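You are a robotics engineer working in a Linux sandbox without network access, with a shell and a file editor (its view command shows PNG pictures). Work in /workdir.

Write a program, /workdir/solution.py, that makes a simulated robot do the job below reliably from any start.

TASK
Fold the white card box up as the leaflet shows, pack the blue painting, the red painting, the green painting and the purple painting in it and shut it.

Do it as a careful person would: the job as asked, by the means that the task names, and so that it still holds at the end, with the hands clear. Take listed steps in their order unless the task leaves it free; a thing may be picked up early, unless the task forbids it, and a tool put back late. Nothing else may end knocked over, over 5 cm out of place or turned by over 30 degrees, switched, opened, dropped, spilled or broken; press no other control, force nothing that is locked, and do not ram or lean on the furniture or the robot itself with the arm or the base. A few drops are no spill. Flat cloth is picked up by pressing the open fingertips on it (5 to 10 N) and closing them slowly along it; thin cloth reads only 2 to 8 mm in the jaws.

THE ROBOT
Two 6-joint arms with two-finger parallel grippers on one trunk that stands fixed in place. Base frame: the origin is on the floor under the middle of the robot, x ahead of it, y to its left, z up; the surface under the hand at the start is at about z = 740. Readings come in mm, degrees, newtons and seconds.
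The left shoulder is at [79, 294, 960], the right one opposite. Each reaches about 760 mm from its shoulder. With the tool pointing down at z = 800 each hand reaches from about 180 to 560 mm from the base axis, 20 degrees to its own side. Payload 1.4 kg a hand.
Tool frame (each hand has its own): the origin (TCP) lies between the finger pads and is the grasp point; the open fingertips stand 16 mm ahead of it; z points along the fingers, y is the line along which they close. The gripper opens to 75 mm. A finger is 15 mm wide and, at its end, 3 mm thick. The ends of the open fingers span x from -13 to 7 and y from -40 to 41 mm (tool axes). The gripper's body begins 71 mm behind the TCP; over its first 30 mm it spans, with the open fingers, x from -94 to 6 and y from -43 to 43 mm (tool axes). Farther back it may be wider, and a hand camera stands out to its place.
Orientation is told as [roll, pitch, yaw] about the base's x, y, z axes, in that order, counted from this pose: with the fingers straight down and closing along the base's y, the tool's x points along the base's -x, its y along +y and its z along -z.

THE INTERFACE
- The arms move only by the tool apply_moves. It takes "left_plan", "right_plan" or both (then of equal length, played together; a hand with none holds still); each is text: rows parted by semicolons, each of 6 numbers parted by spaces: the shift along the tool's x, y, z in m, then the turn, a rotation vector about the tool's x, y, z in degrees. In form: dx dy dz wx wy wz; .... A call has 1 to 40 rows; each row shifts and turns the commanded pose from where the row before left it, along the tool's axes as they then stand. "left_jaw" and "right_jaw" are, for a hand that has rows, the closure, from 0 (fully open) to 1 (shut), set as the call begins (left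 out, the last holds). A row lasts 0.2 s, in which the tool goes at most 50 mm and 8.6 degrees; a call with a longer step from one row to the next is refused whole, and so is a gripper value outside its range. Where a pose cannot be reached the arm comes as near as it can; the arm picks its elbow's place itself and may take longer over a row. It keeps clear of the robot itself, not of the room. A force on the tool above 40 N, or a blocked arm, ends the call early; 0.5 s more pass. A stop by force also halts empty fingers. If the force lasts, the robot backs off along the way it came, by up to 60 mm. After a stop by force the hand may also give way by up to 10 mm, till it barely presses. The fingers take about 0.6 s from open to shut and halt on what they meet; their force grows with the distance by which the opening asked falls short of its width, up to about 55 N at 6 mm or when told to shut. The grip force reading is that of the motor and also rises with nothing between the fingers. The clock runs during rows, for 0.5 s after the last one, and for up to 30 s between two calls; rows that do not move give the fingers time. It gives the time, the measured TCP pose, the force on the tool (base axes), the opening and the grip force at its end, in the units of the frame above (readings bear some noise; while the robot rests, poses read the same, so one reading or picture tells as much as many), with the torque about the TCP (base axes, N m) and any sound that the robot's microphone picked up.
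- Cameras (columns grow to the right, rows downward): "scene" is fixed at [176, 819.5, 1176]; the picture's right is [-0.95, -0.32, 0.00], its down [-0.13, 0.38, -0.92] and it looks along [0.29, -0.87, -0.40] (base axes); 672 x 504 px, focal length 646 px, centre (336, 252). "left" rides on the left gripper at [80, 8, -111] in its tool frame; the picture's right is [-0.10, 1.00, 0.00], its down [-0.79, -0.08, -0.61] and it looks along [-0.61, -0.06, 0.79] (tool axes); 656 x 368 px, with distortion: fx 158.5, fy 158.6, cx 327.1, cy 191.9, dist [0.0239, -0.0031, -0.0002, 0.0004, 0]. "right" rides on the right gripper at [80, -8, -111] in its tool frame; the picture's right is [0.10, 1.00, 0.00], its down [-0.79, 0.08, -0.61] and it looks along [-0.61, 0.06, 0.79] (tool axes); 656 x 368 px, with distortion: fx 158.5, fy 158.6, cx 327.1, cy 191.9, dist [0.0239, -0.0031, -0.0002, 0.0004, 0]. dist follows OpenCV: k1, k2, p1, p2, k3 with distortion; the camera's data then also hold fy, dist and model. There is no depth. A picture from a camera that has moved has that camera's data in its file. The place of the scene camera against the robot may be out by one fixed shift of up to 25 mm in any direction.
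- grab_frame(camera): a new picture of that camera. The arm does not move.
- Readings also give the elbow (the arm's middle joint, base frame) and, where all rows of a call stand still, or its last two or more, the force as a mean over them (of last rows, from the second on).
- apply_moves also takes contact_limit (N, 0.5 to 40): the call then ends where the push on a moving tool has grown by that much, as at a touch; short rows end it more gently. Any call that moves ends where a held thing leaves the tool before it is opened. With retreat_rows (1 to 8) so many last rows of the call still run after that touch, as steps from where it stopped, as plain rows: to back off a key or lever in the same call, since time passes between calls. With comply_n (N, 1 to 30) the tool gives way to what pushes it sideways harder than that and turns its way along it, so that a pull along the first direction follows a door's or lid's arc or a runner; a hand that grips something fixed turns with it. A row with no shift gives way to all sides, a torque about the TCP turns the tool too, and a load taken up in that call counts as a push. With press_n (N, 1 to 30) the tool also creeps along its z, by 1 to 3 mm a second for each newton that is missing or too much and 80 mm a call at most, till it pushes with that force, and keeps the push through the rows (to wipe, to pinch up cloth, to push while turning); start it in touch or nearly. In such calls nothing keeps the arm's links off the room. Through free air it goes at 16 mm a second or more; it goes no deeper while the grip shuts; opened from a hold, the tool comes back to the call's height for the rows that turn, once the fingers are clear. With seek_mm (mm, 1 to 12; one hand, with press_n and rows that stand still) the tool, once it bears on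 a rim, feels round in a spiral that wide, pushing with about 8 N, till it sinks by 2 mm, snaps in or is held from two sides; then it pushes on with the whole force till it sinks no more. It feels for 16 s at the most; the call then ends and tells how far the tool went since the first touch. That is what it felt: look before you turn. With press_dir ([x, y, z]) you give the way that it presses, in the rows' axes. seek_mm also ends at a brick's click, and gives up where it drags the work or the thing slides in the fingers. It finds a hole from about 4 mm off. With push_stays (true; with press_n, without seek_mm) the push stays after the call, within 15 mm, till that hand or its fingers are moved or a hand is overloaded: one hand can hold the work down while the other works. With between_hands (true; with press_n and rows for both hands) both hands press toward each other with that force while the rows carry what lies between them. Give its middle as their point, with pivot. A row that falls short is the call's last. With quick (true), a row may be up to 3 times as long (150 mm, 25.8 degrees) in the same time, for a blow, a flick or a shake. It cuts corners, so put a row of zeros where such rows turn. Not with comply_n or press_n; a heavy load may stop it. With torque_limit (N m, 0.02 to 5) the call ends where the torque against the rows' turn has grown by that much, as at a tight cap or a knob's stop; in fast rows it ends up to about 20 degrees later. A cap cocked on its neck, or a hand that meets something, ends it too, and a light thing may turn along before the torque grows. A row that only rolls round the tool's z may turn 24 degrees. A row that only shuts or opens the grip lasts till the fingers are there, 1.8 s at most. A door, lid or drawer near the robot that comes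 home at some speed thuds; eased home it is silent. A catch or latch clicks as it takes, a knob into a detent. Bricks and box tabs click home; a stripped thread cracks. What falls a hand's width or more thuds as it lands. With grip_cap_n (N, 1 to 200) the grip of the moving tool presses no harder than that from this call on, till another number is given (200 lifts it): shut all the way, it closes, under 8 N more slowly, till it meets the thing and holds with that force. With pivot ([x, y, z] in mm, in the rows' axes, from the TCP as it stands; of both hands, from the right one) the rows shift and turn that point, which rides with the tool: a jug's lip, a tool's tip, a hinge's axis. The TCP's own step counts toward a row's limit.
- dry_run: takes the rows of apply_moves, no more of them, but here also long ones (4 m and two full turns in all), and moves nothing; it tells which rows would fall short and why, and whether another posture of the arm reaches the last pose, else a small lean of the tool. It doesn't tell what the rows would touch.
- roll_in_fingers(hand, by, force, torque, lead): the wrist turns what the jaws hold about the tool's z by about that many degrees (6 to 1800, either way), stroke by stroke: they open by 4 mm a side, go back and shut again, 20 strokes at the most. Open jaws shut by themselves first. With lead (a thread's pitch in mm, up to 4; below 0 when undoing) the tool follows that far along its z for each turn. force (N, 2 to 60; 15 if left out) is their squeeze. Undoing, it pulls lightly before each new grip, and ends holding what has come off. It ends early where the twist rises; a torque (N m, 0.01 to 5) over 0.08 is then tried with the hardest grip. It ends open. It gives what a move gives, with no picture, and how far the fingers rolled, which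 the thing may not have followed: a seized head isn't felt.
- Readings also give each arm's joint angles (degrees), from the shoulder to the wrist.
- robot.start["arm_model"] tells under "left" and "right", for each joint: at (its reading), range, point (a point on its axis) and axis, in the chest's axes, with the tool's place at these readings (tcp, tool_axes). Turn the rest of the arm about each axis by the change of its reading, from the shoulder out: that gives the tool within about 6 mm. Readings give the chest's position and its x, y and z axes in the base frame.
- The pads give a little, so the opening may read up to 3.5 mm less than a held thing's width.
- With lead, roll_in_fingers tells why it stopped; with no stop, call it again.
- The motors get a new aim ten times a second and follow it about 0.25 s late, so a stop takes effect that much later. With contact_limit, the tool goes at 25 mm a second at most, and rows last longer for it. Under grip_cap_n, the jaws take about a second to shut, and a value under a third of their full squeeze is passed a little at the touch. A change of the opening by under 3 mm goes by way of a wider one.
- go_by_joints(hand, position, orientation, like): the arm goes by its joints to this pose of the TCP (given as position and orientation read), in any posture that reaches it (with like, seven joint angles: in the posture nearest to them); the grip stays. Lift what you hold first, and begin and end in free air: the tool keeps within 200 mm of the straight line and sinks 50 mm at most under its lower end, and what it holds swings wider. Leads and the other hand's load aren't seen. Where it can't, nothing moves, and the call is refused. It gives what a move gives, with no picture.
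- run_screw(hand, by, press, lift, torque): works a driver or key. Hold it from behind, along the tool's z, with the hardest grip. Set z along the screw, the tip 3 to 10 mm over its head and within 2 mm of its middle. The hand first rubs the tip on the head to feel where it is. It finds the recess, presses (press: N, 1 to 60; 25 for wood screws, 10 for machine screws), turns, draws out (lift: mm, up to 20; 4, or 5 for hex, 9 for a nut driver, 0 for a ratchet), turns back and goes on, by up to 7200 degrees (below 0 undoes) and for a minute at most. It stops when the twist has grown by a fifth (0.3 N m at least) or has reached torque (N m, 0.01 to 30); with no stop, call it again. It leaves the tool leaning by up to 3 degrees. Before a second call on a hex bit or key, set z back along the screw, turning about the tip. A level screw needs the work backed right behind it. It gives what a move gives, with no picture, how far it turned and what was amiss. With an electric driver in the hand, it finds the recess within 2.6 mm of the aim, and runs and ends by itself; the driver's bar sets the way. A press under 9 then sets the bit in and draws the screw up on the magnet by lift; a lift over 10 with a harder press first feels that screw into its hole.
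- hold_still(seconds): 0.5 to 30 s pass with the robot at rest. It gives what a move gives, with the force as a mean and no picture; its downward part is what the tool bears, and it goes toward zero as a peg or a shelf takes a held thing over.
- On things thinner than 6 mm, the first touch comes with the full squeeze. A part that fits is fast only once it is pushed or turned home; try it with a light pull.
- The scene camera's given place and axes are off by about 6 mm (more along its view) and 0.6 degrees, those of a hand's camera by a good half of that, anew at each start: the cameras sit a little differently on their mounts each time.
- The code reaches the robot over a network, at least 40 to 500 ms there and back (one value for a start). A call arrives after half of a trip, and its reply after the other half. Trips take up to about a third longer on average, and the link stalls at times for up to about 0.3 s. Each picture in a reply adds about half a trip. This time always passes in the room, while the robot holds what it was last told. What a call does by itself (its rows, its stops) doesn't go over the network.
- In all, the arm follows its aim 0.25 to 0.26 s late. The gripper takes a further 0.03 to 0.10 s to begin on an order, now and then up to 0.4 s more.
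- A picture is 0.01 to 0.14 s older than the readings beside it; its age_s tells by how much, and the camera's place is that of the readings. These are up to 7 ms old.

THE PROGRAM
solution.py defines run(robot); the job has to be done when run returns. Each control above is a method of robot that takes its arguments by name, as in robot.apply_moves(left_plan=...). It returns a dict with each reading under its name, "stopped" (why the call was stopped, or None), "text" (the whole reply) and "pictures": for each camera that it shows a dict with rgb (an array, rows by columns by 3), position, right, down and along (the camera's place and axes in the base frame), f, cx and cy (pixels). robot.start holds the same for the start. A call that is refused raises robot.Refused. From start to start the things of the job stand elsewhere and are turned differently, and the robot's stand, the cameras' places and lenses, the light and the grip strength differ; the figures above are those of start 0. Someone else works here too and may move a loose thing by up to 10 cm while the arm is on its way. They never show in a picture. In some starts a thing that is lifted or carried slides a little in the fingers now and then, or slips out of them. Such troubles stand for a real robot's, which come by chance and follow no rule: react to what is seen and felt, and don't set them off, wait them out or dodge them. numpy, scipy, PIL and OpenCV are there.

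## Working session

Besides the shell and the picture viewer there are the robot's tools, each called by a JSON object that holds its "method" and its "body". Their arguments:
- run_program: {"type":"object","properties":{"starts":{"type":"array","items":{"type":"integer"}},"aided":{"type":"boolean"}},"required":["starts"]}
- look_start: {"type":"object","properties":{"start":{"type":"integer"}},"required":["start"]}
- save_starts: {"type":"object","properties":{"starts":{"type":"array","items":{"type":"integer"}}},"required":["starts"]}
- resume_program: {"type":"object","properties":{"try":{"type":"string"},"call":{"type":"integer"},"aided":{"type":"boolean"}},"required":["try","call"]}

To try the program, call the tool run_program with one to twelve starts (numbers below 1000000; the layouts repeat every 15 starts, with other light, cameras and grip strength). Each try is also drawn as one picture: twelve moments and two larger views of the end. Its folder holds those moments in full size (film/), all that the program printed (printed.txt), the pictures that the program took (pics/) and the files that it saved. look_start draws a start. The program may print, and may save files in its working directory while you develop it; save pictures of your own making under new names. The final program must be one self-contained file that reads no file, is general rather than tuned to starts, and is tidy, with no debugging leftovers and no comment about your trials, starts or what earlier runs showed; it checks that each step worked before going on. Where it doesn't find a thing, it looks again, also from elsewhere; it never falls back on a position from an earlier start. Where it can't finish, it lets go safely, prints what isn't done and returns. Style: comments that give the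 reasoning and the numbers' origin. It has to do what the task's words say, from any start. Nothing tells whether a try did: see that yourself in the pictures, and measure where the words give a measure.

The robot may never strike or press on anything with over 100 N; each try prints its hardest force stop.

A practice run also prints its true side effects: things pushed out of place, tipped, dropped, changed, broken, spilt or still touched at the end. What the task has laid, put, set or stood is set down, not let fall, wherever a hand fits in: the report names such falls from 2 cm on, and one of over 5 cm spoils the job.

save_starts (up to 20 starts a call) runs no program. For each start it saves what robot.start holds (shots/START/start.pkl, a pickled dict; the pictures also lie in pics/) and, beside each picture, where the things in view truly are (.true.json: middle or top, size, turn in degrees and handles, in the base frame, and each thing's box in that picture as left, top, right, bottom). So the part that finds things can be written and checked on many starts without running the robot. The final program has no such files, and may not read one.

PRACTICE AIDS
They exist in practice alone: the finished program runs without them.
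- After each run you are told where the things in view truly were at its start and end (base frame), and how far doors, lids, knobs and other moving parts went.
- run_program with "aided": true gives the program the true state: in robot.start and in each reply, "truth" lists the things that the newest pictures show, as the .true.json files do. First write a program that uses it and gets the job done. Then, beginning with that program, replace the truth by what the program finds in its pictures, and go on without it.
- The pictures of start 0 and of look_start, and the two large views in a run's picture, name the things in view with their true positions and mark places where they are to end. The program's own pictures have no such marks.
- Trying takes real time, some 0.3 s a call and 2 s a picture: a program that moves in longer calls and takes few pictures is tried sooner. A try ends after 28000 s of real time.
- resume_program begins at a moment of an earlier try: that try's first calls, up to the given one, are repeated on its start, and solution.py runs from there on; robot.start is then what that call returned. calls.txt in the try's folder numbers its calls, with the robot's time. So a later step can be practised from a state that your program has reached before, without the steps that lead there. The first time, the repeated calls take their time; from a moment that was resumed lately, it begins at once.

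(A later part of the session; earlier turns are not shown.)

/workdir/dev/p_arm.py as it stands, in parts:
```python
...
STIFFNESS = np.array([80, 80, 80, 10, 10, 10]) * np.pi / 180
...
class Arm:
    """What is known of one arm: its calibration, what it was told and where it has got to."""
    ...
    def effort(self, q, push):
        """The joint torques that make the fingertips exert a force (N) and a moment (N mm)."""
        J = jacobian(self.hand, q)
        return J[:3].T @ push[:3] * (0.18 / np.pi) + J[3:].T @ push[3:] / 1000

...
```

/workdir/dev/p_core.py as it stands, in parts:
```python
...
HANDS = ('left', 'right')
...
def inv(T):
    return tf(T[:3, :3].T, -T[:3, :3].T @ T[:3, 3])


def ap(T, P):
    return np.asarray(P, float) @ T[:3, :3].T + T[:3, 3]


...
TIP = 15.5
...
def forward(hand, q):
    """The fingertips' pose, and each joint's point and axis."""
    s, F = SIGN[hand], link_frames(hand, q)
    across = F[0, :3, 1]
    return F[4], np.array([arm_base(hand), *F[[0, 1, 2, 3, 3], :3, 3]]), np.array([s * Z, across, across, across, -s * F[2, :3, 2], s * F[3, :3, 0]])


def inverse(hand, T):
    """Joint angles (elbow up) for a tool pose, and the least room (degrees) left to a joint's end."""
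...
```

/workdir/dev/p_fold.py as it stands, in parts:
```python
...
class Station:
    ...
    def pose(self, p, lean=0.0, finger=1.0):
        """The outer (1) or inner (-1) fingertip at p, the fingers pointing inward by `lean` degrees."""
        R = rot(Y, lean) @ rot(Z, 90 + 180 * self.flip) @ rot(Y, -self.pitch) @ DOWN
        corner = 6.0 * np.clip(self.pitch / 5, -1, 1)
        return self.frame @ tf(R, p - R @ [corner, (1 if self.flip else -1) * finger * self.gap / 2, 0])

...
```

```bash
cd /workdir; cat dev/p_see.py dev/p_cal.py dev/p_dev.py dev/e20.py dev/e21.py dev/e23.py dev/lg.sh dev/mock.py dev/opt.py
```

```text
# ---------------------------------------------------------------- the box

CARD = 3.0


def _panels():
    """name: (parent, point on the crease, axis that folds it up, outline, which outline edges are cut)."""
    def both(half, cuts):
        return half + [(-x, y) for x, y in half[::-1]], cuts
    table = {
        'floor': (None, None, None, *both([(91.5, -69), (91.5, 69)], '0000')),
        'front': ('floor', (0, -69), -X, *both([(93.2, -112.2), (93.2, -75), (91.5, -69)], '100010')),
        'top': ('front', (0, -112.2), -X, *both([(89, -118.7), (89, -112.2)], '0000')),
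        'inner': ('top', (0, -118.7), -X, *both([(32, -160.3), (35, -163.2), (66.5, -163.2), (69, -160.3), (86, -160.3), (89, -118.7)], '010110110101')),
        'back': ('floor', (0, 69), X, *both([(91.5, 69), (91.5, 112.3)], '1010')),
        'lid': ('back', (0, 112.3), X, *both([(87, 112.3), (87, 240)], '0000')),
        'flap': ('lid', (0, 240), X, *both([(82.5, 240), (70.6, 275.7)], '1110')),
    }
    right = {
        'side': ('floor', (91.5, 0), -Y, [(91.5, -65.7), (134.6, -65.7), (134.6, 65.7), (91.5, 65.7)], '0100'),
        'ear': ('side', (0, -65.7), -X, [(94.8, -122), (122.7, -122), (132.7, -101.7), (132.7, -65.7), (94.8, -65.7)], '11101'),
        'heel': ('side', (0, 65.7), X, [(94.8, 65.7), (132.7, 65.7), (132.7, 96.4), (122.7, 116.6), (94.8, 116.6)], '01111'),
        'wing': ('lid', (87, 0), -Y, [(87, 118.5), (94, 119.5), (98.5, 122.2), (110.4, 135.2), (122.2, 157), (122.2, 220.6), (87, 234.4)], '0011110'),
    }
    for name, (parent, point, axis, outline, cuts) in right.items():
        table[name + 'R'] = (parent + 'R' * (parent == 'side'), point, axis, outline, cuts)
        table[name + 'L'] = (parent + 'L' * (parent == 'side'), (-point[0], point[1]), axis * [1, -1, 1],
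                             [(-x, y) for x, y in outline[::-1]], cuts[-2::-1] + cuts[-1])
    return table


PANELS = _panels()
NAMES = list(PANELS)
CREASES = NAMES[1:]
SLOTS = [[(s * 50.3 - 18.3, -64.9), (s * 50.3 - 18.3, -60.3), (s * 50.3 + 18.3, -60.3), (s * 50.3 + 18.3, -64.9)] for s in (1, -1)]


def _edge_samples(step=5.0):
    rows = []
    loops = [(k, PANELS[n][3], PANELS[n][4]) for k, n in enumerate(NAMES)] + [(0, slot, '1111') for slot in SLOTS]
    for k, outline, cuts in loops:
        for a, b, cut in zip(np.array(outline, float), np.roll(outline, -1, 0), cuts):
            length = np.linalg.norm(b - a)
            if cut == '1':
                n = max(1, int((length - 4) / step))
                d = (b - a) / length
                rows += [(k, *(a + b) / 2 + d * step * (i - (n - 1) / 2), *d) for i in range(n)]
    rows = np.array(rows)
    return rows[:, 0].astype(int), rows[:, 1:3], rows[:, 3:5]


EDGE_PANEL, EDGE_POINT, EDGE_ALONG = _edge_samples()


def frames(angles):
    """For each panel the move that takes its flat coordinates to its folded place in the floor's frame."""
    out = {'floor': np.eye(4)}
    for name in CREASES:
        parent, point, axis = PANELS[name][:3]
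        out[name] = out[parent] @ about(axis, angles.get(name, 0.0), [*point, CARD / 2])
    return out


def inside(outline, P):
    """Which of the points P (n x 2) lie in the polygon."""
    a = np.array(outline, float)[:, None]
    b = np.roll(a, -1, 0)
    crosses = (a[..., 1] > P[:, 1]) != (b[..., 1] > P[:, 1])
    x = a[..., 0] + (P[:, 1] - a[..., 1]) * (b[..., 0] - a[..., 0]) / (b[..., 1] - a[..., 1] + 1e-9)
    return (crosses & (P[:, 0] < x)).sum(0) % 2 == 1


# ---------------------------------------------------------------- pictures

class View:
    """One picture with its lens and the best known pose of its camera."""

    def __init__(self, picture):
        self.rgb = np.asarray(picture['rgb'])
        axes = np.array([picture['right'], picture['down'], picture['along']], float).T
        self.given = tf(Ro.from_matrix(axes).as_matrix(), picture['position'])
        self.pose = self.given
        self.f = np.array([picture['f'], picture.get('fy', picture['f'])], float)
        self.centre = np.array([picture['cx'], picture['cy']], float)
        self.dist = np.array(picture.get('dist', np.zeros(5)), float)
        self.blue = cv2.GaussianBlur(self.rgb[..., 2].astype(np.float32), (0, 0), 0.6)
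        self.level = float(np.percentile(self.blue, 97))
        black = (self.rgb.max(2) < max(45, 0.3 * self.level)).astype(np.uint8)
        self.black = cv2.dilate(cv2.morphologyEx(black, cv2.MORPH_OPEN, np.ones((9, 9), np.uint8)), np.ones((5, 5), np.uint8))

    def pixels(self, Pc):
        z = np.maximum(Pc[..., 2], 1e-3)
        x, y = np.clip(Pc[..., 0] / z, -4, 4), np.clip(Pc[..., 1] / z, -4, 4)
        k1, k2, p1, p2, k3 = self.dist
        r = np.minimum(x * x + y * y, 7.0)
        g = 1 + r * (k1 + r * (k2 + r * k3))
        return np.stack([x * g + 2 * p1 * x * y + p2 * (r + 2 * x * x), y * g + p1 * (r + 2 * y * y) + 2 * p2 * x * y], -1) * self.f + self.centre

    def project(self, P):
        return self.pixels(ap(inv(self.pose), P))

    def rays(self, uv):
        K = np.array([[self.f[0], 0, self.centre[0]], [0, self.f[1], self.centre[1]], [0, 0, 1]])
        xy = cv2.undistortPoints(np.asarray(uv, float).reshape(-1, 1, 2), K, self.dist).reshape(-1, 2)
        return np.c_[xy, np.ones(len(xy))]

    def sample(self, image, uv, outside=np.nan):
        uv = uv.astype(np.float32)
        return cv2.remap(image, uv[..., 0], uv[..., 1], cv2.INTER_LINEAR, borderMode=cv2.BORDER_CONSTANT, borderValue=(outside,) * 3)


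def edge_points(C, angles, which=None):
    """Samples on the cut edges, each on the face that looks at the camera C (in the floor's frame)."""
    F = np.array(list(frames(angles).values()))
    if which is None:
        eye = np.einsum('kji,kj->ki', F[:, :3, :3], C[:3, 3] - F[:, :3, 3])
        which = (np.arange(len(EDGE_PANEL)), np.where(eye[EDGE_PANEL, 2] > CARD / 2, CARD, 0.0))
    index, face = which
    G = F[EDGE_PANEL[index]]
    return np.einsum('kij,kj->ki', G[:, :3, :3], np.c_[EDGE_POINT[index], face]) + G[:, :3, 3], G, which


def visible_edges(view, C, angles, only=None):
    """Pixel, outward normal in the picture and identity of every edge sample that no other panel hides."""
    P, G, (index, face) = edge_points(C, angles)
    eye, to_camera = C[:3, 3], inv(C)
    Pc = ap(to_camera, P)
    sight = (eye - P) / np.linalg.norm(eye - P, axis=1)[:, None]
    ok = (Pc[:, 2] > 20) & (np.hypot(Pc[:, 0], Pc[:, 1]) < 2.5 * Pc[:, 2]) & (np.abs((sight * G[:, :3, 2]).sum(1)) > 0.1)
    if only is not None:
        ok &= np.isin(EDGE_PANEL, [NAMES.index(n) for n in only])
    for k, (name, F) in enumerate(frames(angles).items()):
        e, Q = ap(inv(F), eye), ap(inv(F), P)
        for level in (0.0, CARD):
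            t = (level - Q[:, 2]) / (e[2] - Q[:, 2] + 1e-9)
            test = np.flatnonzero(ok & (t > 1e-3) & (t < 1) & (EDGE_PANEL != k))
            if len(test):
                ok[test] &= ~inside(PANELS[name][3], (Q[test] + t[test, None] * (e - Q[test]))[:, :2])
    P, G, index, face = P[ok], G[ok], index[ok], face[ok]
    along = np.einsum('kij,kj->ki', G[:, :3, :2], EDGE_ALONG[index])
    out = np.einsum('kij,kj->ki', G[:, :3, :2], EDGE_ALONG[index][:, ::-1] * [1, -1])
    uv = view.pixels(ap(to_camera, P))
    tangent = view.pixels(ap(to_camera, P + 0.1 * along)) - uv
    normal = tangent[:, ::-1] * [1, -1] / (np.linalg.norm(tangent, axis=1)[:, None] + 1e-12)
    normal *= np.sign(((view.pixels(ap(to_camera, P + 0.1 * out)) - uv) * normal).sum(1))[:, None]
    free = view.sample(view.black, uv[None], 1)[0] == 0 if len(uv) else np.zeros(0, bool)
    return uv[free], normal[free], (index[free], face[free])


def edge_steps(view, uv, normal, reach):
    """The fall in brightness across each sample, at half-pixel offsets out to `reach`."""
    s = np.arange(-reach - 1, reach + 1.01, 0.5)
    points = uv[:, None] + s[None, :, None] * normal[:, None]
    v = view.sample(view.blue, points)
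    v[view.sample(view.black, points, 1) > 0] = np.nan
    return s[2:-2], np.nan_to_num((v[:, :-4] - v[:, 4:]) / (v[:, :-4] + 0.25 * view.level))


def nudge(C, x):
    """The pose turned about its own origin by x[:3] degrees and shifted by x[3:6] mm."""
    return tf(cv2.Rodrigues(np.radians(x[:3]))[0] @ C[:3, :3], C[:3, 3] + x[3:6])


def fit_edges(view, C, angles, spread, loose=None, reaches=(8, 5, 3, 2, 2)):
    """Refines the camera's pose C in the floor's frame, and the creases named in `loose`.

    `spread` is the 6 x 6 covariance of C's error; `loose` gives each free crease's spread in degrees.
    Returns pose, angles, the share of samples that found their edge, and the covariance of all.
    """
    loose = loose or {}
    x = np.zeros(6 + len(loose))
    prior = np.diag(np.r_[np.zeros(6), [1 / s ** 2 for s in loose.values()]])
    prior[:6, :6] = np.linalg.inv(spread)

    def state(x):
        return nudge(C, x), {**angles, **{n: angles.get(n, 0.0) + d for n, d in zip(loose, x[6:])}}
    H, hits = prior, np.zeros(0, bool)
    index = np.zeros(0, int)
    for reach in reaches:
        uv, normal, (index, face) = visible_edges(view, *state(x))
        hits = np.zeros(len(index), bool)
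        if len(uv) < 8:
            break
        s, step = edge_steps(view, uv, normal, reach)
        k = np.clip((np.minimum(step, 0.35) * (1 - 0.5 * (s / reach) ** 2) + 0.2 * step).argmax(1), 1, len(s) - 2)
        i = np.arange(len(k))
        k = np.clip(k + np.sign(step[i, k + 1] - step[i, k - 1]).astype(int) * (np.maximum(step[i, k + 1], step[i, k - 1]) > step[i, k]), 1, len(s) - 2)
        a, b, c = step[i, k - 1], step[i, k], step[i, k + 1]
        found = uv + (s[k] + 0.25 * np.clip((a - c) / (a - 2 * b + c - 1e-9), -2, 2))[:, None] * normal
        ok = b > 0.08
        if ok.sum() < 8:
            break
        which = (index[ok], face[ok])

        def miss(x):
            pose, now = state(x)
            return ((view.pixels(ap(inv(pose), edge_points(pose, now, which)[0])) - found[ok]) * normal[ok]).sum(1)
        r = miss(x)
        J = np.array([(miss(x + 0.01 * e) - r) / 0.01 for e in np.eye(len(x))]).T
        dx = np.zeros(len(x))
        for _ in range(6):
            w = 1 / (1 + ((r + J @ dx) / (reach / 4)) ** 2) ** 2 / 0.6 ** 2
            H = J.T @ (J * w[:, None]) + prior
            dx = -np.linalg.solve(H, J.T @ (w * r) + prior @ x)
        x = x + dx
        hits[ok] = np.abs(r + J @ dx) < 1.0
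    support = {n: (int(hits[EDGE_PANEL[index] == k].sum()), int((EDGE_PANEL[index] == k).sum())) for k, n in enumerate(NAMES)}
    return (*state(x), support, np.linalg.inv(H))


def fingertips(view, mount):
    """The pixel of each open finger's point, found as the apex of its dark outline against the card."""
    tips = []
    for guess in view.pixels(ap(inv(mount), TIP_MARKS)):
        u, v = np.meshgrid(np.arange(-13, 13, 0.125), np.arange(-13, 16, 0.125))
        patch = view.sample(view.blue, np.stack([u, v], -1) + guess)
        dark, light = np.percentile(patch, [4, 70])
        if light - dark < 0.3 * view.level:
            return None
        count, labels, stats, _ = cv2.connectedComponentsWithStats((patch < dark + 0.45 * (light - dark)).astype(np.uint8))
        rows, cols = np.nonzero(labels == 1 + stats[1:, cv2.CC_STAT_AREA].argmax())
        top = rows < rows.min() + 12
        if rows.min() == 0 or np.ptp(cols[top]) > 48:
            return None
        tips.append(guess + [u[0, 0] + cols[top].mean() / 8, v[0, 0] + rows.min() / 8])
    return np.array(tips)


TIP_MARKS = np.array([[6.0, -39.2, -2.1], [6.0, 39.2, -2.1]])


def from_above(view, middle, half, scale, height):
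    """The picture laid on a level plane: rows run along the base's x, columns along its y."""
    t = np.arange(-half, half + 1e-6, scale)
    P = np.stack(np.broadcast_arrays(middle[0] + t[:, None], middle[1] + t[None], height), -1)
    Pc = ap(inv(view.pose), P)
    uv = view.pixels(Pc)
    seen = (Pc[..., 2] > 0.37 * np.hypot(Pc[..., 0], Pc[..., 1])) & (view.sample(view.black, uv, 1) == 0)
    return view.sample(view.rgb, uv, 0).astype(np.float32), seen, P


def match_blank(view, middle, span, yaws, scale=4.0):
    """The flat blank's best place near `middle`, by its white against the bench, and a score up to 1."""
    reach = 320
    rgb, seen, _ = from_above(view, middle, span + reach, scale, TABLE + CARD)
    white = np.clip((rgb[..., 2] / (rgb[..., 0] + 1) - 0.74) / 0.08, -1, 1)
    white[(rgb.min(2) < 0.7 * rgb.max(2)) | (rgb[..., 2] < 0.4 * view.level)] = -1
    white = (white * seen).astype(np.float32)
    best = (-1.0, None)
    for yaw in yaws:
        R = rot(Z, yaw)[:2, :2]
        shape = np.zeros((int(2 * reach / scale) + 1,) * 2, np.uint8)
        for panel in PANELS.values():
            cv2.fillPoly(shape, [np.round((np.array(panel[3]) @ R.T + reach)[:, ::-1] / scale * 16).astype(np.int32)], 1, shift=4)
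        band = np.ones((int(48 / scale) + 1,) * 2, np.uint8)
        template = 2.0 * shape - cv2.dilate(shape, band) - 0.6 * cv2.erode(shape, band)
        scores = cv2.matchTemplate(white, template.astype(np.float32), cv2.TM_CCORR) / np.abs(template).sum()
        _, score, _, (col, row) = cv2.minMaxLoc(scores)
        if score > best[0]:
            best = (score, tf(rot(Z, yaw), [middle[0] - span + row * scale, middle[1] - span + col * scale, TABLE]))
    return best


def share(support, names=None):
    hit, count = np.sum([support[n] for n in names or support], 0)
    return hit / (count + 1e-9), hit


def yaw_of(B):
    return np.degrees(np.arctan2(B[1, 0], B[0, 0]))


# ---------------------------------------------------------------- calibration

def find_blank(views):
    """The flat blank's rough place from whichever of these pictures shows it best."""
    best = (0.0, None)
    for view in views:
        score, B = match_blank(view, (450, 0), 260, np.arange(0, 360, 6), scale=8.0)
        score, B = match_blank(view, B[:2, 3], 16, yaw_of(B) + np.arange(-6, 6.1, 1.5))
        C, _, support, _ = fit_edges(view, inv(B) @ view.pose, {}, np.diag([2, 2, 2, 12, 12, 12.0]) ** 2, reaches=(10, 7, 4, 2))
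        fraction, hits = share(support)
        if fraction > 0.6 and hits * fraction > best[0]:
            best = (hits * fraction, level_pose(view.pose, C))
    return best[1]


def level_pose(camera, C):
    """The pose on the bench of a frame in which the camera stands at C."""
    R = rot(Z, yaw_of(camera @ inv(C)))
    return tf(R, [*(camera[:3, 3] - R @ C[:3, 3])[:2], TABLE])


def solve_arms(rig, B, sightings):
    """Both arms' errors and the blank's place, from each hand's poses as seen against the blank."""
    spread = np.tile([1.0, 1.0, 1.0, 3, 3, 3, 0.4, 0.4, 0.4, 8, 8, 4], 2)

    def place(x):
        return nudge(B, np.array([0, 0, x[24], x[25], x[26], 0]))

    def misses(x):
        out = [x[:24] / spread, x[24:] / 100]
        for hand, links, seen in sightings:
            k = 12 * HANDS.index(hand)
            T, S = rig[hand].model(links, x[k:k + 12]), place(x) @ seen
            out += [(T[:3, 3] - S[:3, 3]) / 0.6, rotvec(T[:3, :3] @ S[:3, :3].T) / 0.15]
        return np.concatenate(out)
    start = np.r_[rig['left'].errors, rig['right'].errors, 0, 0, 0]
    x = least_squares(misses, start, max_nfev=6).x
    fit = least_squares(misses, x, loss='soft_l1', f_scale=2.0, max_nfev=6)
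    rig['left'].errors, rig['right'].errors = fit.x[:12], fit.x[12:24]
    return place(fit.x), np.abs(fit.fun[27:]).reshape(-1, 6).max(1)


def calibrate(rig, B):
    """Each hand looks at the flat blank from several postures; returns the blank's place."""
    sightings = []
    for hand in HANDS:
        arm, s = rig[hand], SIGN[hand]
        rig.fly({h: PARK[h] for h in HANDS if h != hand}, {h: 75 for h in HANDS})
        middle = ap(B, [0, 10, 0])
        heading = np.degrees(np.arctan2(*(middle - arm_base(hand))[1::-1]))
        marks, seen = [], []
        for k, (ahead, aside, height, turn, pitch, roll) in enumerate(SURVEY):
            R = rot(Z, heading)
            G = nearest_reachable(arm, tf(R @ tool([0, 0, 0], s * turn, pitch, s * roll)[:3, :3], middle + R @ [ahead, s * aside, height]))
            rig.fly({hand: G})
            view = rig.look(hand)
            marks.append(fingertips(view, arm.mount))
            guess = B
            if k == 0:
                guess = match_blank(view, B[:2, 3], 60, yaw_of(B) + np.arange(-12, 12.1, 2))[1]
            C, _, support, _ = fit_edges(view, inv(guess) @ view.pose, {}, np.diag([3, 3, 3, 10, 10, 10.0]) ** 2, reaches=(16, 12, 8, 5, 3, 2, 2))
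            say('survey', hand, k, share(support), marks[-1] is not None)
            if share(support)[0] > 0.7 and share(support)[1] > 50:
                seen.append((arm.links, C))
                B = solve_arms(rig, B, sightings + [(hand, links, C @ inv(arm.mount)) for links, C in seen])[0]
        marks = [m for m in marks if m is not None]
        if len(marks) < 2 or len(seen) < 4:
            raise Trouble('the blank was not seen well enough')
        rays = view.rays(np.median(marks, 0)) @ arm.mount[:3, :3].T
        across = [np.eye(3) - np.outer(r, r) / (r @ r) for r in rays]
        arm.mount[:3, 3] = np.linalg.solve(sum(across), sum(A @ mark for A, mark in zip(across, TIP_MARKS)))
        sightings += [(hand, links, C @ inv(arm.mount)) for links, C in seen]
        B, misses = solve_arms(rig, B, sightings)
        say('cal', hand, arm.errors, arm.mount[:3, 3], misses, B[:3, 3], yaw_of(B), arm.band, arm.bias)
    return B


def nearest_reachable(arm, G, room=5.0):
    """G, drawn toward the arm and leant outward until the joints have room."""
    out = (G[:3, 3] - arm_base(arm.hand)) * [1, 1, 0]
    out /= np.linalg.norm(out)
    for k in range(25):
        T = shifted(about(np.cross(out, Z), 2.0 * k, G[:3, 3]) @ G, -2.0 * k * out)
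        if arm.joints(T)[1] >= room:
            break
    return T


PARK = {hand: tool([300, -330 * SIGN[hand], 900], 20 * SIGN[hand]) for hand in HANDS}
SURVEY = [(-20, 0, 140, 0, 0, 0), (10, -70, 70, -70, 0, 0), (-40, -90, 60, -20, -5, 25), (-50, 0, 60, 0, -15, 0),
          (-10, 90, 60, 30, 0, -25), (10, 40, 70, 75, 5, 0), (50, 0, 80, 0, 22, 0)]

import pickle, os
np.set_printoptions(precision=1, suppress=True, linewidth=250)
LOG = open('log.txt', 'w')
DEV = {'n': 0, 'truth': {}, 'calls': 0, 'tag': '', 'quiet': False}
def say(*a):
    import re
    print(re.sub(r'\[ +', '[', re.sub(r' +', ' ', ' '.join(str(round(x, 2) if isinstance(x, float) else x) for x in a))), file=LOG, flush=True)
class Spy:
    def __init__(s, robot):
        s.r = robot; s.start = robot.start; s.Refused = robot.Refused; s.keep(robot.start)
    def keep(s, r):
        for t in r.get('truth', []) or []: DEV['truth'][t['name'].replace('white card box ', '')] = t
        DEV['fresh'] = [t['name'].replace('white card box ', '') for t in r.get('truth', []) or []]
        if 'left_position' in r: DEV['last'] = {k: v for k, v in r.items() if k not in ('pictures', 'truth')}
    def __getattr__(s, k):
        def f(**kw):
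            r = getattr(s.r, k)(**kw); DEV['calls'] += 1; s.keep(r)
            if k == 'grab_frame': DEV['pic'] = r['pictures'][kw['camera']]
            return r
        return f
TRUE_NAME = {'front wall': 'front', 'wall top': 'top', 'inner wall': 'inner', 'back wall': 'back', 'lid': 'lid', 'lid flap': 'flap'}
for _s, _t in (('left', 'L'), ('right', 'R')):
    TRUE_NAME.update({_s + ' side': 'side' + _t, _s + ' front ear': 'ear' + _t, _s + ' back ear': 'heel' + _t, _s + ' lid wing': 'wing' + _t})
def true_angles():
    return {TRUE_NAME[k]: t['now'] for k, t in DEV['truth'].items() if 'now' in t and k in TRUE_NAME}
def true_box():
    b = DEV['truth']['white card box']; return tf(rot(Z, b['yaw']), [*b['centre'][:2], TABLE])
def moved(k, v):
    seen = DEV.setdefault('shown', {})
    if abs(seen.get(k, 0) - v) < 0.9: return False
    seen[k] = v; return True
def changed(text):
    b = DEV['truth']['white card box']; v = np.r_[b['centre'], b['yaw'], b['tilt']]
    if np.abs(v - DEV.get('boxv', 0)).max() < 1.9: return ''
    DEV['boxv'] = v; return text
def truth_line():
    if 'white card box' not in DEV['truth']: return ''
    b = DEV['truth']['white card box']; fresh = [TRUE_NAME.get(k) for k in DEV['fresh']]
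    return ' '.join('%s%s=%.1f' % (k, '' if k in fresh else '?', v) for k, v in true_angles().items() if moved(k, v)) + changed(' box(%.0f %.0f %.0f y%.0f t%.0f)' % (*b['centre'], b['yaw'], b['tilt']))
def note(rig, plans, reply):
    save_state(rig, DEV['calls'])
    extra = [l for l in reply['text'].split('\n') if not l.startswith(('stops so far', 'time_s', 'left_', 'right_', 'left joints', 'right joints', 'chest'))]
    if not DEV['quiet']:
        Bi = inv(DEV['job'].B if 'job' in DEV and DEV['job'].B is not None else DEV.get('B', np.eye(4)))
        R = Bi[:3, :3]; r0 = lambda v: np.round(v).astype(int); line = truth_line()
        if line.strip() or not DEV.get('brief'):
            say('#%d' % DEV['calls'], DEV['tag'], *['%s%s e%s F%s w%.0f' % (h[0], r0(ap(Bi, rig[h].pose[:3, 3])), r0(R @ (rig[h].pose[:3, 3] - rig[h].goal[:3, 3])), r0(R @ rig[h].force), rig[h].width) for h in plans if not (DEV.get('job') and DEV['job'].held and DEV['job'].held[0] == h and len(plans) > 1)], line)
    if extra: say('   TEXT #%d' % DEV['calls'], str(extra)[:200])
def check(hand, q, room):
    if room < 0 and DEV.get('warned') != DEV['calls']:
        DEV['warned'] = DEV['calls']; say('   REACH', hand, q, room)
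def shot(rig, camera, view):
    job = DEV.get('job'); save_state(rig, DEV['calls'])
    pickle.dump(dict(pic=DEV['pic'], cam=camera, pose=view.pose, tag=DEV['tag'], truth=dict(DEV['truth']), ang=true_angles(), fresh=[TRUE_NAME.get(k) for k in DEV['fresh']],
                     B=job.B if job else DEV.get('B'), est=dict(job.angles) if job else None, tips={h: rig[h].pose for h in HANDS}, widths={h: rig[h].width for h in HANDS}), open('snap_%03d.pkl' % DEV['calls'], 'wb'))
    line = truth_line()
    if not DEV['quiet'] and (line.strip() or not DEV.get('brief')): say('#%d look' % DEV['calls'], camera, line)
def save_state(rig, name):
    os.makedirs('st', exist_ok=True); job = DEV.get('job')
    pickle.dump(dict(arms={h: rig[h].__dict__ for h in HANDS}, truth=DEV['truth'], calls=DEV['calls'], B=DEV.get('B'), job={k: v for k, v in job.__dict__.items() if k not in ('rig', 'robot')} if job else None), open('st/%s.pkl' % name, 'wb'))
def load_state(robot, run, call):
    import glob
    d = pickle.load(open(glob.glob('/workdir/runs/%03d_*/st/%d.pkl' % (run, call))[0], 'rb')); rig = Rig.__new__(Rig); rig.robot = robot; rig.heard = ''; rig.arms = {}
    for h in HANDS:
        rig.arms[h] = Arm.__new__(Arm); rig.arms[h].__dict__.update(d['arms'][h]); rig.arms[h].push = np.r_[rig.arms[h].push, 0, 0, 0][:6]
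    DEV['truth'] = {**d['truth'], **DEV['truth']}; DEV['calls'] = d['calls']
    return rig, d
def clearance(rig, qs):
    cmd = {h: q + rig[h].effort(q, p) / STIFFNESS for h, (q, p) in qs.items()}; qs = {h: v[0] for h, v in qs.items()}
    cam = min(ap(forward(h, qs[h])[0], [(105, 0, -108), (-94, 43, -71), (-94, -43, -71)])[:, 2].min() for h in HANDS) - TABLE
    return min(apart(qs), apart(cmd)), cam, min(trunk_room(h, Q[h]) for h in HANDS for Q in (qs, cmd)), min((np.minimum(Q[h] - LIMITS[:, 0], LIMITS[:, 1] - Q[h])).min() for h in HANDS for Q in (qs, cmd)), min(Q[h][2] - 28.8 for h in HANDS for Q in (qs, cmd))
_play = Rig.play
def play(self, plans, jaws=None, **o):
    n = max(len(p) for p in plans.values())
    g = np.min([clearance(self, {h: plans[h][min(i, len(plans[h]) - 1)] if h in plans else (self[h].aim, self[h].push) for h in HANDS}) for i in list(range(0, n, 2)) + [n - 1]], 0)
    M = DEV.setdefault('min', {}); M[DEV['tag']] = np.minimum(g, M.get(DEV['tag'], 999))
    if g[0] < 12 or g[1] < 12 or g[2] < 10: say('   CLOSE hands %.0f body-table %.0f trunk %.0f' % tuple(g[:3]), DEV['tag'])
    return _play(self, plans, jaws, **o)
Rig.play = play
def true_painting(job, colour):
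    t = DEV['truth'][colour + ' painting']
    return job.true0 @ tf(rot(Z, t['yaw']), [*t['centre'][:2], t['foot_top_z'][0]])
def pose(x, y, yaw, z=0):
    return tf(rot(Z, yaw), [x, y, TABLE + z])
def upd(job, **fake):
    B, old = job.B, job.angles; truth_update(job)
    if DEV.get('mock'): job.B, job.angles = B, {**old, **fake}
def look(job):
    job.rig.look('scene')
def truth_update(job):
    look(job); job.angles = {k: v for k, v in true_angles().items()}
    if 'true0' not in job.__dict__: job.true0 = job.B @ inv(true_box())
    job.B = job.true0 @ true_box()
def resume(robot, run, call):
    robot = Spy(robot); rig, d = load_state(robot, run, call); job = DEV['job'] = Job(rig, d['B'])
    job.__dict__.update(d['job'] or {})
    return rig, job

def run(robot):
    rig,job=resume(robot,22,119); truth_update(job); DEV['brief']=True
    upd(job,sideR=80,sideL=80)
    for c,hand,t in (('blue','left',pose(330,410,0)),('green','left',pose(440,410,0)),('red','right',pose(330,-410,0)),('purple','right',pose(440,-410,0))):
        DEV['tag']=c; job.shift_painting(hand,true_painting(job,c),t,25 if c in('blue','red') else 25)
    for side,B in (('R',pose(470,80,-135)),('L',pose(470,-80,-45))):
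        DEV['tag']='carry'+side; job.carry(B); upd(job)
        for n in ('ear','heel'):
            DEV['tag']=n+side; job.tuck(n+side); upd(job,**{n+side:90})
            assert job.angles[n+side]>60
    DEV['tag']='carryC'; job.carry(pose(370,-10,5)); upd(job)
    DEV['tag']='heave'; job.heave('front',(10,-86,CARD),'left','sideL',30); upd(job,front=10)
    assert job.angles['front']>3
    DEV['tag']='raise'; job.raise_front('right'); DEV['brief']=False
    DEV['tag']='roll'; job.roll_front('right'); job.let_go(); upd(job)

def run(robot):
    rig,job=resume(robot,25,161); truth_update(job); DEV['brief']=True
    upd(job,sideR=80,sideL=80)
    for side,B in (('R',pose(450,50,-122)),('L',pose(450,-50,-58))):
        DEV['tag']='carry'+side; job.carry(B); upd(job)
        for n in ('ear','heel'):
            DEV['tag']=n+side; job.tuck(n+side); upd(job,**{n+side:90})
            assert job.angles[n+side]>60
    DEV['tag']='carryH'; job.carry(pose(420,80,-65)); upd(job)
    DEV['tag']='heave'; job.heave('front',[(30,-86),(45,-86)],'left','sideL',40); upd(job,front=10)
    assert job.angles['front']>3
    DEV['tag']='carryC'; job.carry(pose(385,-50,5)); upd(job)
    DEV['tag']='raise'; job.raise_front('right'); DEV['brief']=False
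    DEV['tag']='roll'; job.roll_front('right'); job.let_go(); upd(job)

def run(robot):
    rig,job=resume(robot,30,260); upd(job)
    DEV['tag']='pre'; job.crease_roll(); upd(job)
    DEV['tag']='roll'; job.roll_front(); upd(job)
#!/bin/bash
# lg.sh [from-call] [to-call] : tail of the newest log
f=$(ls -d /workdir/runs/* | tail -1); [ -n "$RUN" ] && f=$(ls -d /workdir/runs/$RUN* | tail -1)
awk -v a=${1:-0} -v b=${2:-99999} '/^#/{n=substr($1,2)+0} n>=a&&n<=b' $f/log.txt | grep -v '^survey' | sed 's/\[0 0 0\] F/ F/' | cut -c1-${W:-190}; tail -5 $f/printed.txt
# offline: runs solution.py against a robot that lands exactly on its aim; prints warnings only
import os,sys,pickle,gc,numpy as np
os.makedirs('/tmp/mock',exist_ok=True); os.chdir('/tmp/mock')
G={'__name__':'sol'}; exec(compile(open('/workdir/solution.py').read(),'solution.py','exec'),G)
class M:
    Refused=RuntimeError
    start=pickle.load(open('/workdir/shots/%s/start.pkl'%(sys.argv[1] if len(sys.argv)>1 else 13),'rb'))
    w={'left':75,'right':75}
    def rep(s):
        rig=G['DEV']['job'].rig; r={'time_s':0,'text':'','stopped':None,'pictures':s.start['pictures']}
        for h in G['HANDS']:
            T=G['forward'](h,rig[h].aim)[0]
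            r[h+'_position']=T[:3,3]-G['TIP']*T[:3,2]; r[h+'_orientation']=G['Ro'].from_matrix(T[:3,:3]@G['DOWN']).as_euler('xyz',degrees=True)
            r[h+'_wrist_force']=-rig[h].push[:3]; r[h+'_torque']=[0,0,0]; r[h+'_gripper_width']=s.w[h]; r[h+'_finger_force']=0
        return r
    def apply_moves(s,**k):
        for h in s.w:
            if h+'_jaw' in k: s.w[h]=75*(1-k[h+'_jaw'])
        return s.rep()
    def grab_frame(s,camera): return s.rep()
    def hold_still(s,seconds): return s.rep()
G['DEV']['mock']=True
try: G['run'](M())
finally:
    L=open('log.txt').read().split('\n'); print(len(L),'lines'); last=''
    for k,v in G['DEV'].get('min',{}).items(): print('%-14s hands %3.0f table %3.0f trunk %3.0f joints %3.0f reach %3.0f'%(k,*v))
# opt.py "step expr" xs ys yaws [angles-dict]: best box poses for a step (ideal arms)
import os,sys,pickle,numpy as np,itertools,multiprocessing as mp
os.environ['OMP_NUM_THREADS']='1'
os.makedirs('/tmp/mock',exist_ok=True); os.chdir('/tmp/mock')
G={'__name__':'sol'}; exec(compile(open('/workdir/solution.py').read(),'solution.py','exec'),G)
class M:
    start=pickle.load(open('/workdir/shots/13/start.pkl','rb'))
def fast(self,plans,jaws=None,**o):
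    for h,p in plans.items():
        a=self[h]; a.aim,a.push=p[-1]; a.q=a.aim.copy(); a.told=G['forward'](h,a.q)[0]
        if jaws and h in jaws: a.width=jaws[h]
G['_play']=fast; G['look']=lambda job:None; G['say']=lambda *a:None
G['Rig'].settle=lambda *a,**k:None
def travel(self,goals,jaws=None,over=None):
    G['Rig'].play(self,{h:[(self[h].joints(T)[0],np.zeros(6))] for h,T in goals.items()},jaws)
    if min(self[h].joints(T)[1] for h,T in goals.items())<-4: raise G['Trouble']
G['Rig'].travel=travel
_mv=G['Rig'].move
G['Rig'].move=lambda self,paths,jaws=None,mm=10,deg=5,rest=0,**o:_mv(self,paths,jaws,mm=60,deg=30)
def one(p):
    G['DEV']['min']={}; rig=G['Rig'](M); job=G['Job'](rig,G['pose'](*p)); job.angles=eval(sys.argv[5]) if len(sys.argv)>5 else dict(sideR=80,sideL=80)
    try: exec(sys.argv[1],G,{'job':job,'rig':rig})
    except G['Trouble']: return (-999,p,None)
    m=G['DEV']['min']['']; return (min(m[0],m[1]-5,m[2]-5,3*m[3],2*m[4]),p,m.round())
with mp.Pool(2) as P: R=P.map(one,list(itertools.product(*[range(*eval(a)) for a in sys.argv[2:5]])))
for r in sorted(R,key=lambda r:-r[0])[:5]: print(round(r[0]),*r[1:])
```

{"method": "resume_program", "body": {"try": "030_start13", "call": 260, "aided": true}}

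```text
start 13: the program crashed; ended at 590 s after 34 calls; force stops 0; side effects: art box is still touched; art box roll is still touched; picture: runs/031_start13/film.png
truly, at the start (base frame, mm): white card box middle [405.0, -11.0, 741.0], turned -105.0 degrees; blue painting middle [413.0, 195.0, 748.0], turned -118.0 degrees; white card box inside top [407.0, -11.0, 743.0], turned -105.0 degrees; red painting middle [397.0, -276.0, 748.0], turned 41.0 degrees; green painting middle [638.0, 208.0, 748.0], turned 61.0 degrees; purple painting middle [588.0, -276.0, 748.0], turned 140.0 degrees; white card box left front ear middle [345.0, 122.0, 741.0], turned to -0.0 degrees (shut 90.0, open 0.0); white card box wall top middle [294.0, 19.0, 741.0], turned to -0.0 degrees (shut 90.0, open 0.0); white card box inner wall middle [270.0, 25.0, 741.0], turned to 0.0 degrees (shut 90.0, open 0.0); white card box front wall middle [318.0, 12.0, 741.0], turned to -0.0 degrees (shut 90.0, open 0.0); white card box left side middle [435.0, 98.0, 741.0], turned to 0.0 degrees (shut 90.0, open 0.0); white card box right front ear middle [287.0, -96.0, 741.0], turned to -0.0 degrees (shut 90.0, open 0.0); white card box right side middle [376.0, -120.0, 741.0], turned to 0.0 degrees (shut 90.0, open 0.0); white card box left back ear middle [522.0, 75.0, 741.0], turned to 0.0 degrees (shut 90.0, open 0.0); white card box right back ear middle [463.0, -143.0, 741.0], turned to 0.0 degrees (shut 90.0, open 0.0); white card box back wall middle [493.0, -34.0, 741.0], turned to -0.0 degrees (shut 90.0, open 0.0)
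truly, at the end (base frame, mm): white card box middle [385.0, -31.0, 742.0], turned 4.0 degrees; blue painting middle [332.0, 406.0, 748.0], turned 179.0 degrees; white card box inside top [384.0, -29.0, 743.0], turned 4.0 degrees; red painting middle [327.0, -411.0, 748.0], turned -1.0 degrees; green painting middle [444.0, 405.0, 748.0], turned 179.0 degrees; purple painting middle [434.0, -412.0, 748.0], turned 179.0 degrees; white card box inner wall middle [391.0, -128.0, 801.0], turned to 49.5 degrees (shut 90.0, open 0.0); white card box wall top middle [391.0, -130.0, 778.0], turned to 0.2 degrees (shut 90.0, open 0.0); white card box front wall middle [390.0, -114.0, 759.0], turned to 49.9 degrees (shut 90.0, open 0.0); white card box left back ear middle [307.0, 38.0, 766.0], turned to 68.6 degrees (shut 90.0, open 0.0); white card box left side middle [290.0, -38.0, 763.0], turned to 80.2 degrees (shut 90.0, open 0.0); white card box left front ear middle [321.0, -103.0, 768.0], turned to 85.8 degrees (shut 90.0, open 0.0); white card box back wall middle [378.0, 59.0, 742.0], turned to 0.2 degrees (shut 90.0, open 0.0); white card box right front ear middle [458.0, -94.0, 768.0], turned to 85.9 degrees (shut 90.0, open 0.0); white card box right back ear middle [451.0, 42.0, 767.0], turned to 85.0 degrees (shut 90.0, open 0.0); white card box right side middle [479.0, -24.0, 763.0], turned to 80.3 degrees (shut 90.0, open 0.0)
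truly, parts that move: white card box left front ear turns from 90 (shut) to 0 (open) degrees: -0 at the start, -2.3 to 163.6 on the way, 85.8 at the end; white card box wall top turns from 90 (shut) to 0 (open) degrees: -0 at the start, -0.7 to 13.9 on the way, 0.2 at the end; white card box inner wall turns from 90 (shut) to 0 (open) degrees: 0 at the start, -0.5 to 98.9 on the way, 49.5 at the end; white card box front wall turns from 90 (shut) to 0 (open) degrees: -0 at the start, -1.1 to 90.9 on the way, 49.9 at the end; white card box left side turns from 90 (shut) to 0 (open) degrees: 0 at the start, 0 to 86.9 on the way, 80.2 at the end; white card box right front ear turns from 90 (shut) to 0 (open) degrees: -0 at the start, -1 to 164.1 on the way, 85.9 at the end; white card box right side turns from 90 (shut) to 0 (open) degrees: 0 at the start, 0 to 87.2 on the way, 80.3 at the end; white card box left back ear turns from 90 (shut) to 0 (open) degrees: 0 at the start, -3.4 to 163.7 on the way, 68.6 at the end
Traceback (most recent call last):
  File "solution.py", line 1166, in run
    DEV['tag']='roll'; job.roll_front(); upd(job)
                       ~~~~~~~~~~~~~~^^
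  File "solution.py", line 1033, in roll_front
    self.work(hand, s.at([2.5 - max(0, 9.5 - gap) / 2, 0, z], lean, -share * force * X - press * Z), gap, mm=4, rest=1)
    ~~~~~~~~~^^^^^^^^^^^^^^^^^^^^^^^^^^^^^^^^^^^^^^^^^^^^^^^^^^^^^^^^^^^^^^^^^^^^^^^^^^^^^^^^^^^^^^^^^^^^^^^^^^^^^^^^^^
  File "solution.py", line 849, in work
    return self.rig.move({hand: path, holder: [(T, push - np.r_[0.5 * w[1][:2], 0, 0, 0, 0]) for w in path]}, None if jaws is None else {hand: jaws}, **options)
           ~~~~~~~~~~~~~^^^^^^^^^^^^^^^^^^^^^^^^^^^^^^^^^^^^^^^^^^^^^^^^^^^^^^^^^^^^^^^^^^^^^^^^^^^^^^^^^^^^^^^^^^^^^^^^^^^^^^^^^^^^^^^^^^^^^^^^^^^^^^^^^^^^^^^^
  File "solution.py", line 586, in move
    self.play({h: plan + plan[-1:] * rest for h, plan in plans.items()}, jaws, **options)
    ~~~~~~~~~^^^^^^^^^^^^^^^^^^^^^^^^^^^^^^^^^^^^^^^^^^^^^^^^^^^^^^^^^^^^^^^^^^^^^^^^^^^^
  File "solution.py", line 1142, in play
    return _play(self, plans, jaws, **o)
  File "solution.py", line 565, in play
    raise Trouble('an arm was stopped on its way')
<run_path>.Trouble: an arm was stopped on its way
```

```bash
cd /workdir; dev/lg.sh | cut -c1-170 | head -60; ls runs/031_start13/ runs/031_start13/pics
```

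```text
#261 look scene earL=85.0 top=0.9 front=10.3 sideL=81.5 earR=85.2 sideR=81.6 heelL=68.6 heelR=85.1 wingL?=1.1 wingR?=1.2 box(386 -51 742 y4 t0)
hold [-40. 50. 3.] 43.94
#262 pre r[-9 -156 53] e[-1 -1 -2] F[-2 1 0] w30 l[-39 51 66] e[-1 0 0] F[-1 1 0] w0 
#263 pre l[-41 51 8] e[-1 1 -1] F[-2 1 1] w0 
#264 pre l[-46 51 3] e[-6 1 -3] F[0 -1 30] w0 
held [0.3 -0.6 30.4]
#265 look scene 
#266 pre r[-10 -156 7] e[-1 0 1] F[-1 0 1] w30 top=-0.4 front=6.2
#267 pre r[-11 -141 8] e[-3 3 2] F[0 -5 0] w31 front=9.0
#268 pre r[-12 -128 42] e[-4 3 3] F[-1 -5 0] w31 top=6.1 inner=5.2 front=27.0
#269 pre r[-11 -100 70] e[-3 5 2] F[0 -2 -2] w31 top=8.5 inner=7.2 front=49.8
#270 pre r[-11 -65 82] e[-3 5 0] F[-1 -2 -1] w31 earL=86.8 top=7.4 inner=6.3 front=77.0 earR=86.8
#271 pre r[-11 -67 62] e[-3 0 2] F[0 -3 2] w31 top=4.2 inner=3.1
#272 pre r[-11 -75 60] e[-2 0 1] F[1 -1 0] w2 earL=87.8 top=0.6 inner=-0.5 front=81.8 earR=87.8
#273 pre r[-10 -97 53] e[-3 -2 0] F[0 2 2] w2 earL=85.7 top=13.9 inner=21.6 front=56.3 earR=85.7
#274 pre r[-10 -114 30] e[-2 -6 -6] F[-1 1 3] w2 top=12.2 inner=68.3 front=21.3
#275 pre r[-11 -116 12] e[-4 -2 -4] F[0 1 9] w2 top=6.4 inner=98.9 front=-0.2
#276 pre r[-12 -90 37] e[-3 2 -2] F[2 -1 0] w26 top=2.6 inner=51.3 front=44.5
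#277 pre r[-12 -84 35] e[-4 -1 -1] F[0 -2 1] w27 top=1.7 inner=49.4 front=53.3
#278 pre r[-10 -82 26] e[-3 -5 -4] F[-1 -3 1] w27 front=55.4
#279 pre r[-11 -81 14] e[-4 -10 -9] F[1 -3 2] w26 
#280 pre r[-13 -83 5] e[-5 -14 -8] F[0 -3 3] w26 front=51.1
#281 pre r[-11 -119 75] e[-3 -2 -1] F[-1 0 -1] w26 inner=48.2 front=24.3
#282 look scene 
#283 roll r[-9 -98 84] e[-1 -1 0] F[2 2 0] w74 
#284 roll r[-9 -97 18] e[-1 0 0] F[0 1 0] w74 
#285 roll r[-9 -98 15] e[-1 -1 0] F[0 0 5] w74 
#286 roll r[-8 -51 37] e[-1 17 8] F[0 -2 -3] w74 front=58.9
#287 roll r[-8 -48 45] e[0 10 4] F[1 -3 -3] w74 front=61.2 back=2.7 box(386 -51 744 y4 t3)
#288 roll r[-8 -46 46] e[0 2 -2] F[1 -2 -3] w74 front=62.9
#289 roll r[-9 -44 43] e[-1 -7 -6] F[-1 -3 -1] w75 front=66.0
#290 roll r[-9 -43 44] e[-1 -5 -5] F[0 -5 -2] w75 front=70.2
#291 roll r[-9 -41 45] e[-1 -3 -5] F[0 -5 -2] w75 front=76.2 sideL=80.6
#292 roll r[-9 -39 46] e[-1 -1 -3] F[-1 -5 -1] w75 earL=87.5 front=80.6 earR=87.5 sideR=80.6
#293 roll r[-9 -42 42] e[0 2 -3] F[1 -4 0] w56 earL=92.4 front=90.9 earR=92.5 back=1.4 box(386 -50 743 y4 t1)
#294 roll r[-9 -57 36] e[-2 -5 -4] F[1 1 0] w47 earL=85.9 top=0.2 inner=49.5 front=50.0 earR=85.9 back=0.2 box(385 -32 742 y4 t0)
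 TEXT #294 ['stopped in row 3 (right hand): the held thing left the tool; the commanded pose is now the measured one']
  File "solution.py", line 1142, in play
    return _play(self, plans, jaws, **o)
  File "solution.py", line 565, in play
    raise Trouble('an arm was stopped on its way')
<run_path>.Trouble: an arm was stopped on its way
runs/031_start13/:
calls.txt
film
film.png
log.txt
pics
printed.txt
snap_261.pkl
snap_265.pkl
snap_282.pkl
solution.py
st

runs/031_start13/pics:
310_scene.json
310_scene.png
314_scene.json
314_scene.png
332_scene.json
332_scene.png
```

View /workdir/runs/031_start13/film.png

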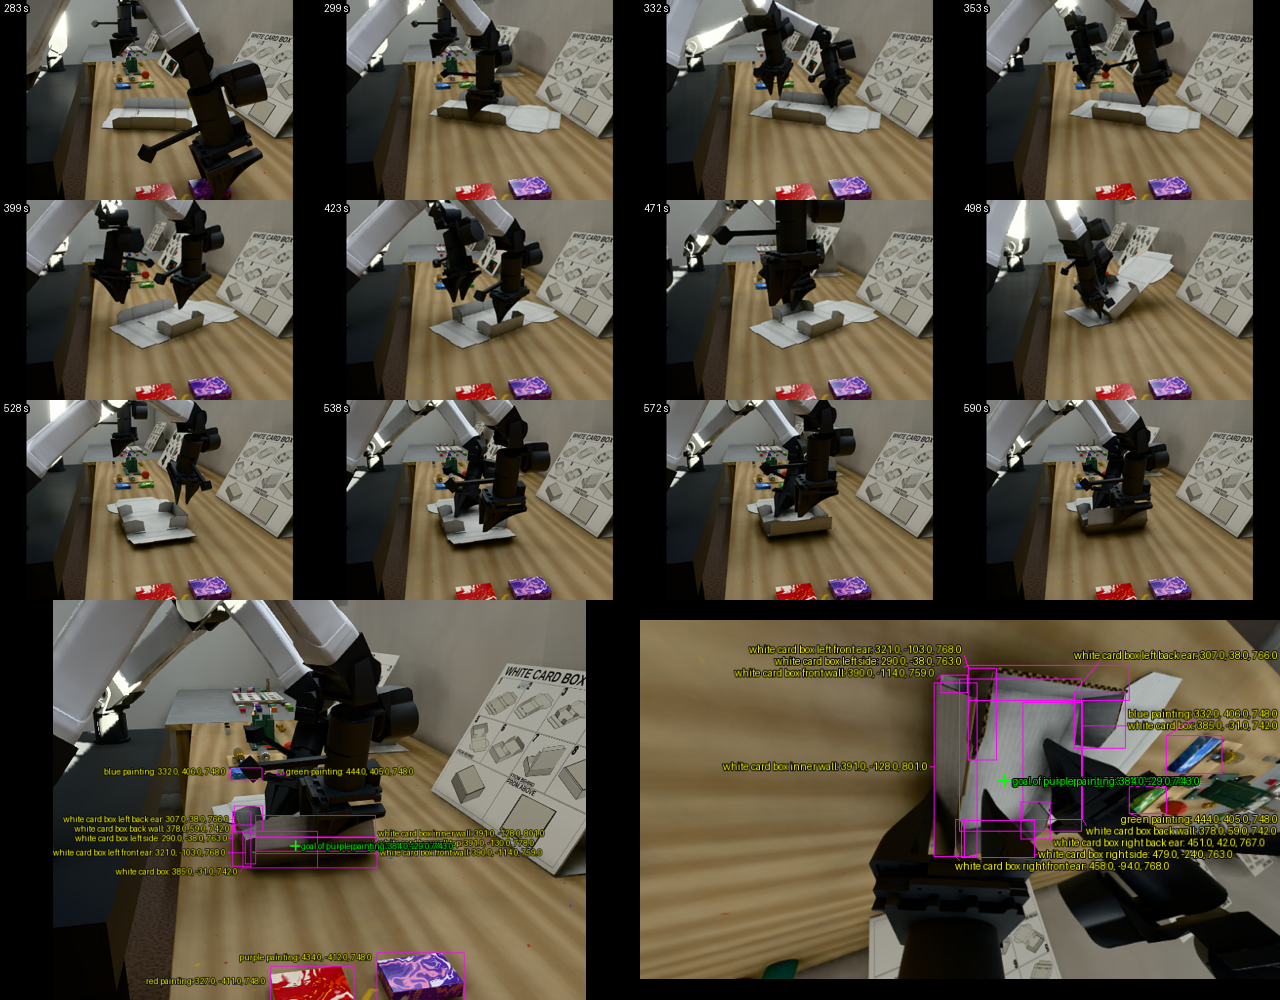

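```bash
cd /workdir; cat dev/lib.py; cat > /tmp/t1.py <<'E'
import sys,glob,pickle; sys.path.insert(0,'/workdir/dev')
from lib import *
rows=[]
for f in sorted(glob.glob('/workdir/runs/03[01]_*/st/*.pkl'),key=lambda f:(f[:20],int(f.split('/')[-1][:-4]))):
    d=pickle.load(open(f,'rb')); n=int(f.split('/')[-1][:-4])
    for h in HANDS:
        a=Arm.__new__(Arm); a.__dict__.update(d['arms'][h])
        T=forward(h,a.q)[0]
        w=-np.r_[a.force,a.torque*1000+np.cross(-TIP*T[:3,2],a.force)]
        e=a.effort(a.q,w)/STIFFNESS; lag=inverse(h,a.told)[0]-a.q
        rows.append((h=='left',*(lag-e),*lag))
        if n>=292 and '031' in f: print(n,h,ap(inv(d['job']['B']),a.pose[:3,3]).round(1),a.force,(lag-e).round(2),lag.round(2))
R=np.array(rows)[:-2]
for l in (0,1): print(R[R[:,0]==l,1:7].mean(0).round(2),R[R[:,0]==l,1:7].std(0).round(2))
E
python3 /tmp/t1.py
```

```text
import sys,pickle,glob,json; sys.path.insert(0,'/workdir/dev')
for _p in ['p_core.py','p_see.py','p_arm.py','p_cal.py']: exec(open('/workdir/dev/'+_p).read())
np.set_printoptions(precision=2,suppress=True,linewidth=200)
def overlay(view,C,angles,sc=2):
    im=cv2.resize(view.rgb,None,fx=sc,fy=sc,interpolation=cv2.INTER_CUBIC)
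    uv,n,_=visible_edges(view,C,angles)
    for u in uv: cv2.circle(im,(int((u[0]+.5)*sc),int((u[1]+.5)*sc)),1,(255,0,0),-1)
    return im[...,::-1].copy()
292 left [-44.3  51.1   5.5] [-0.1  1.9 27.7] [-0.43  0.32 -0.73 -1.3   0.8  -0.14] [-0.07  7.61  2.29 -6.86 17.78 -0.16]
292 right [ -8.9 -38.7  46.2] [-0.7 -5.3 -1.1] [-0.19  0.8  -0.9   1.63 -1.6   0.1 ] [ 0.94  0.21 -1.73 -1.69 -6.67  1.26]
293 left [-44.2  51.    5.4] [-1.8  1.8 26.6] [ 0.05  0.86 -0.31  0.37  0.85 -0.18] [ 0.04  7.63  2.19 -6.79 17.72 -0.15]
293 right [ -8.8 -41.9  41.5] [ 1.  -4.2 -0.5] [-0.62  0.97 -0.88 -0.37 -1.63 -0.11] [ 0.5   0.76 -1.09 -1.13 -6.14  0.76]
294 left [-50.2  46.   18.1] [ 0.5 -0.3  0.2] [-0.05  8.28  2.74 -8.31 21.63 -0.07] [ 0.02  8.39  2.89 -7.85 21.99 -0.48]
294 right [ -9.1 -57.5  36.3] [ 0.7  0.6 -0.1] [ 1.06  1.21 -1.64 -2.76 -5.58  2.02] [ 1.03  1.29 -1.42 -1.58 -5.42  1.87]
[-0.28  0.56 -0.6   0.33 -0.32 -0.19] [0.19 0.69 0.55 1.64 0.61 0.28]
[-0.3   0.02 -0.1  -0.69  0.13 -0.24] [0.26 0.58 0.34 1.55 0.83 0.39]
```

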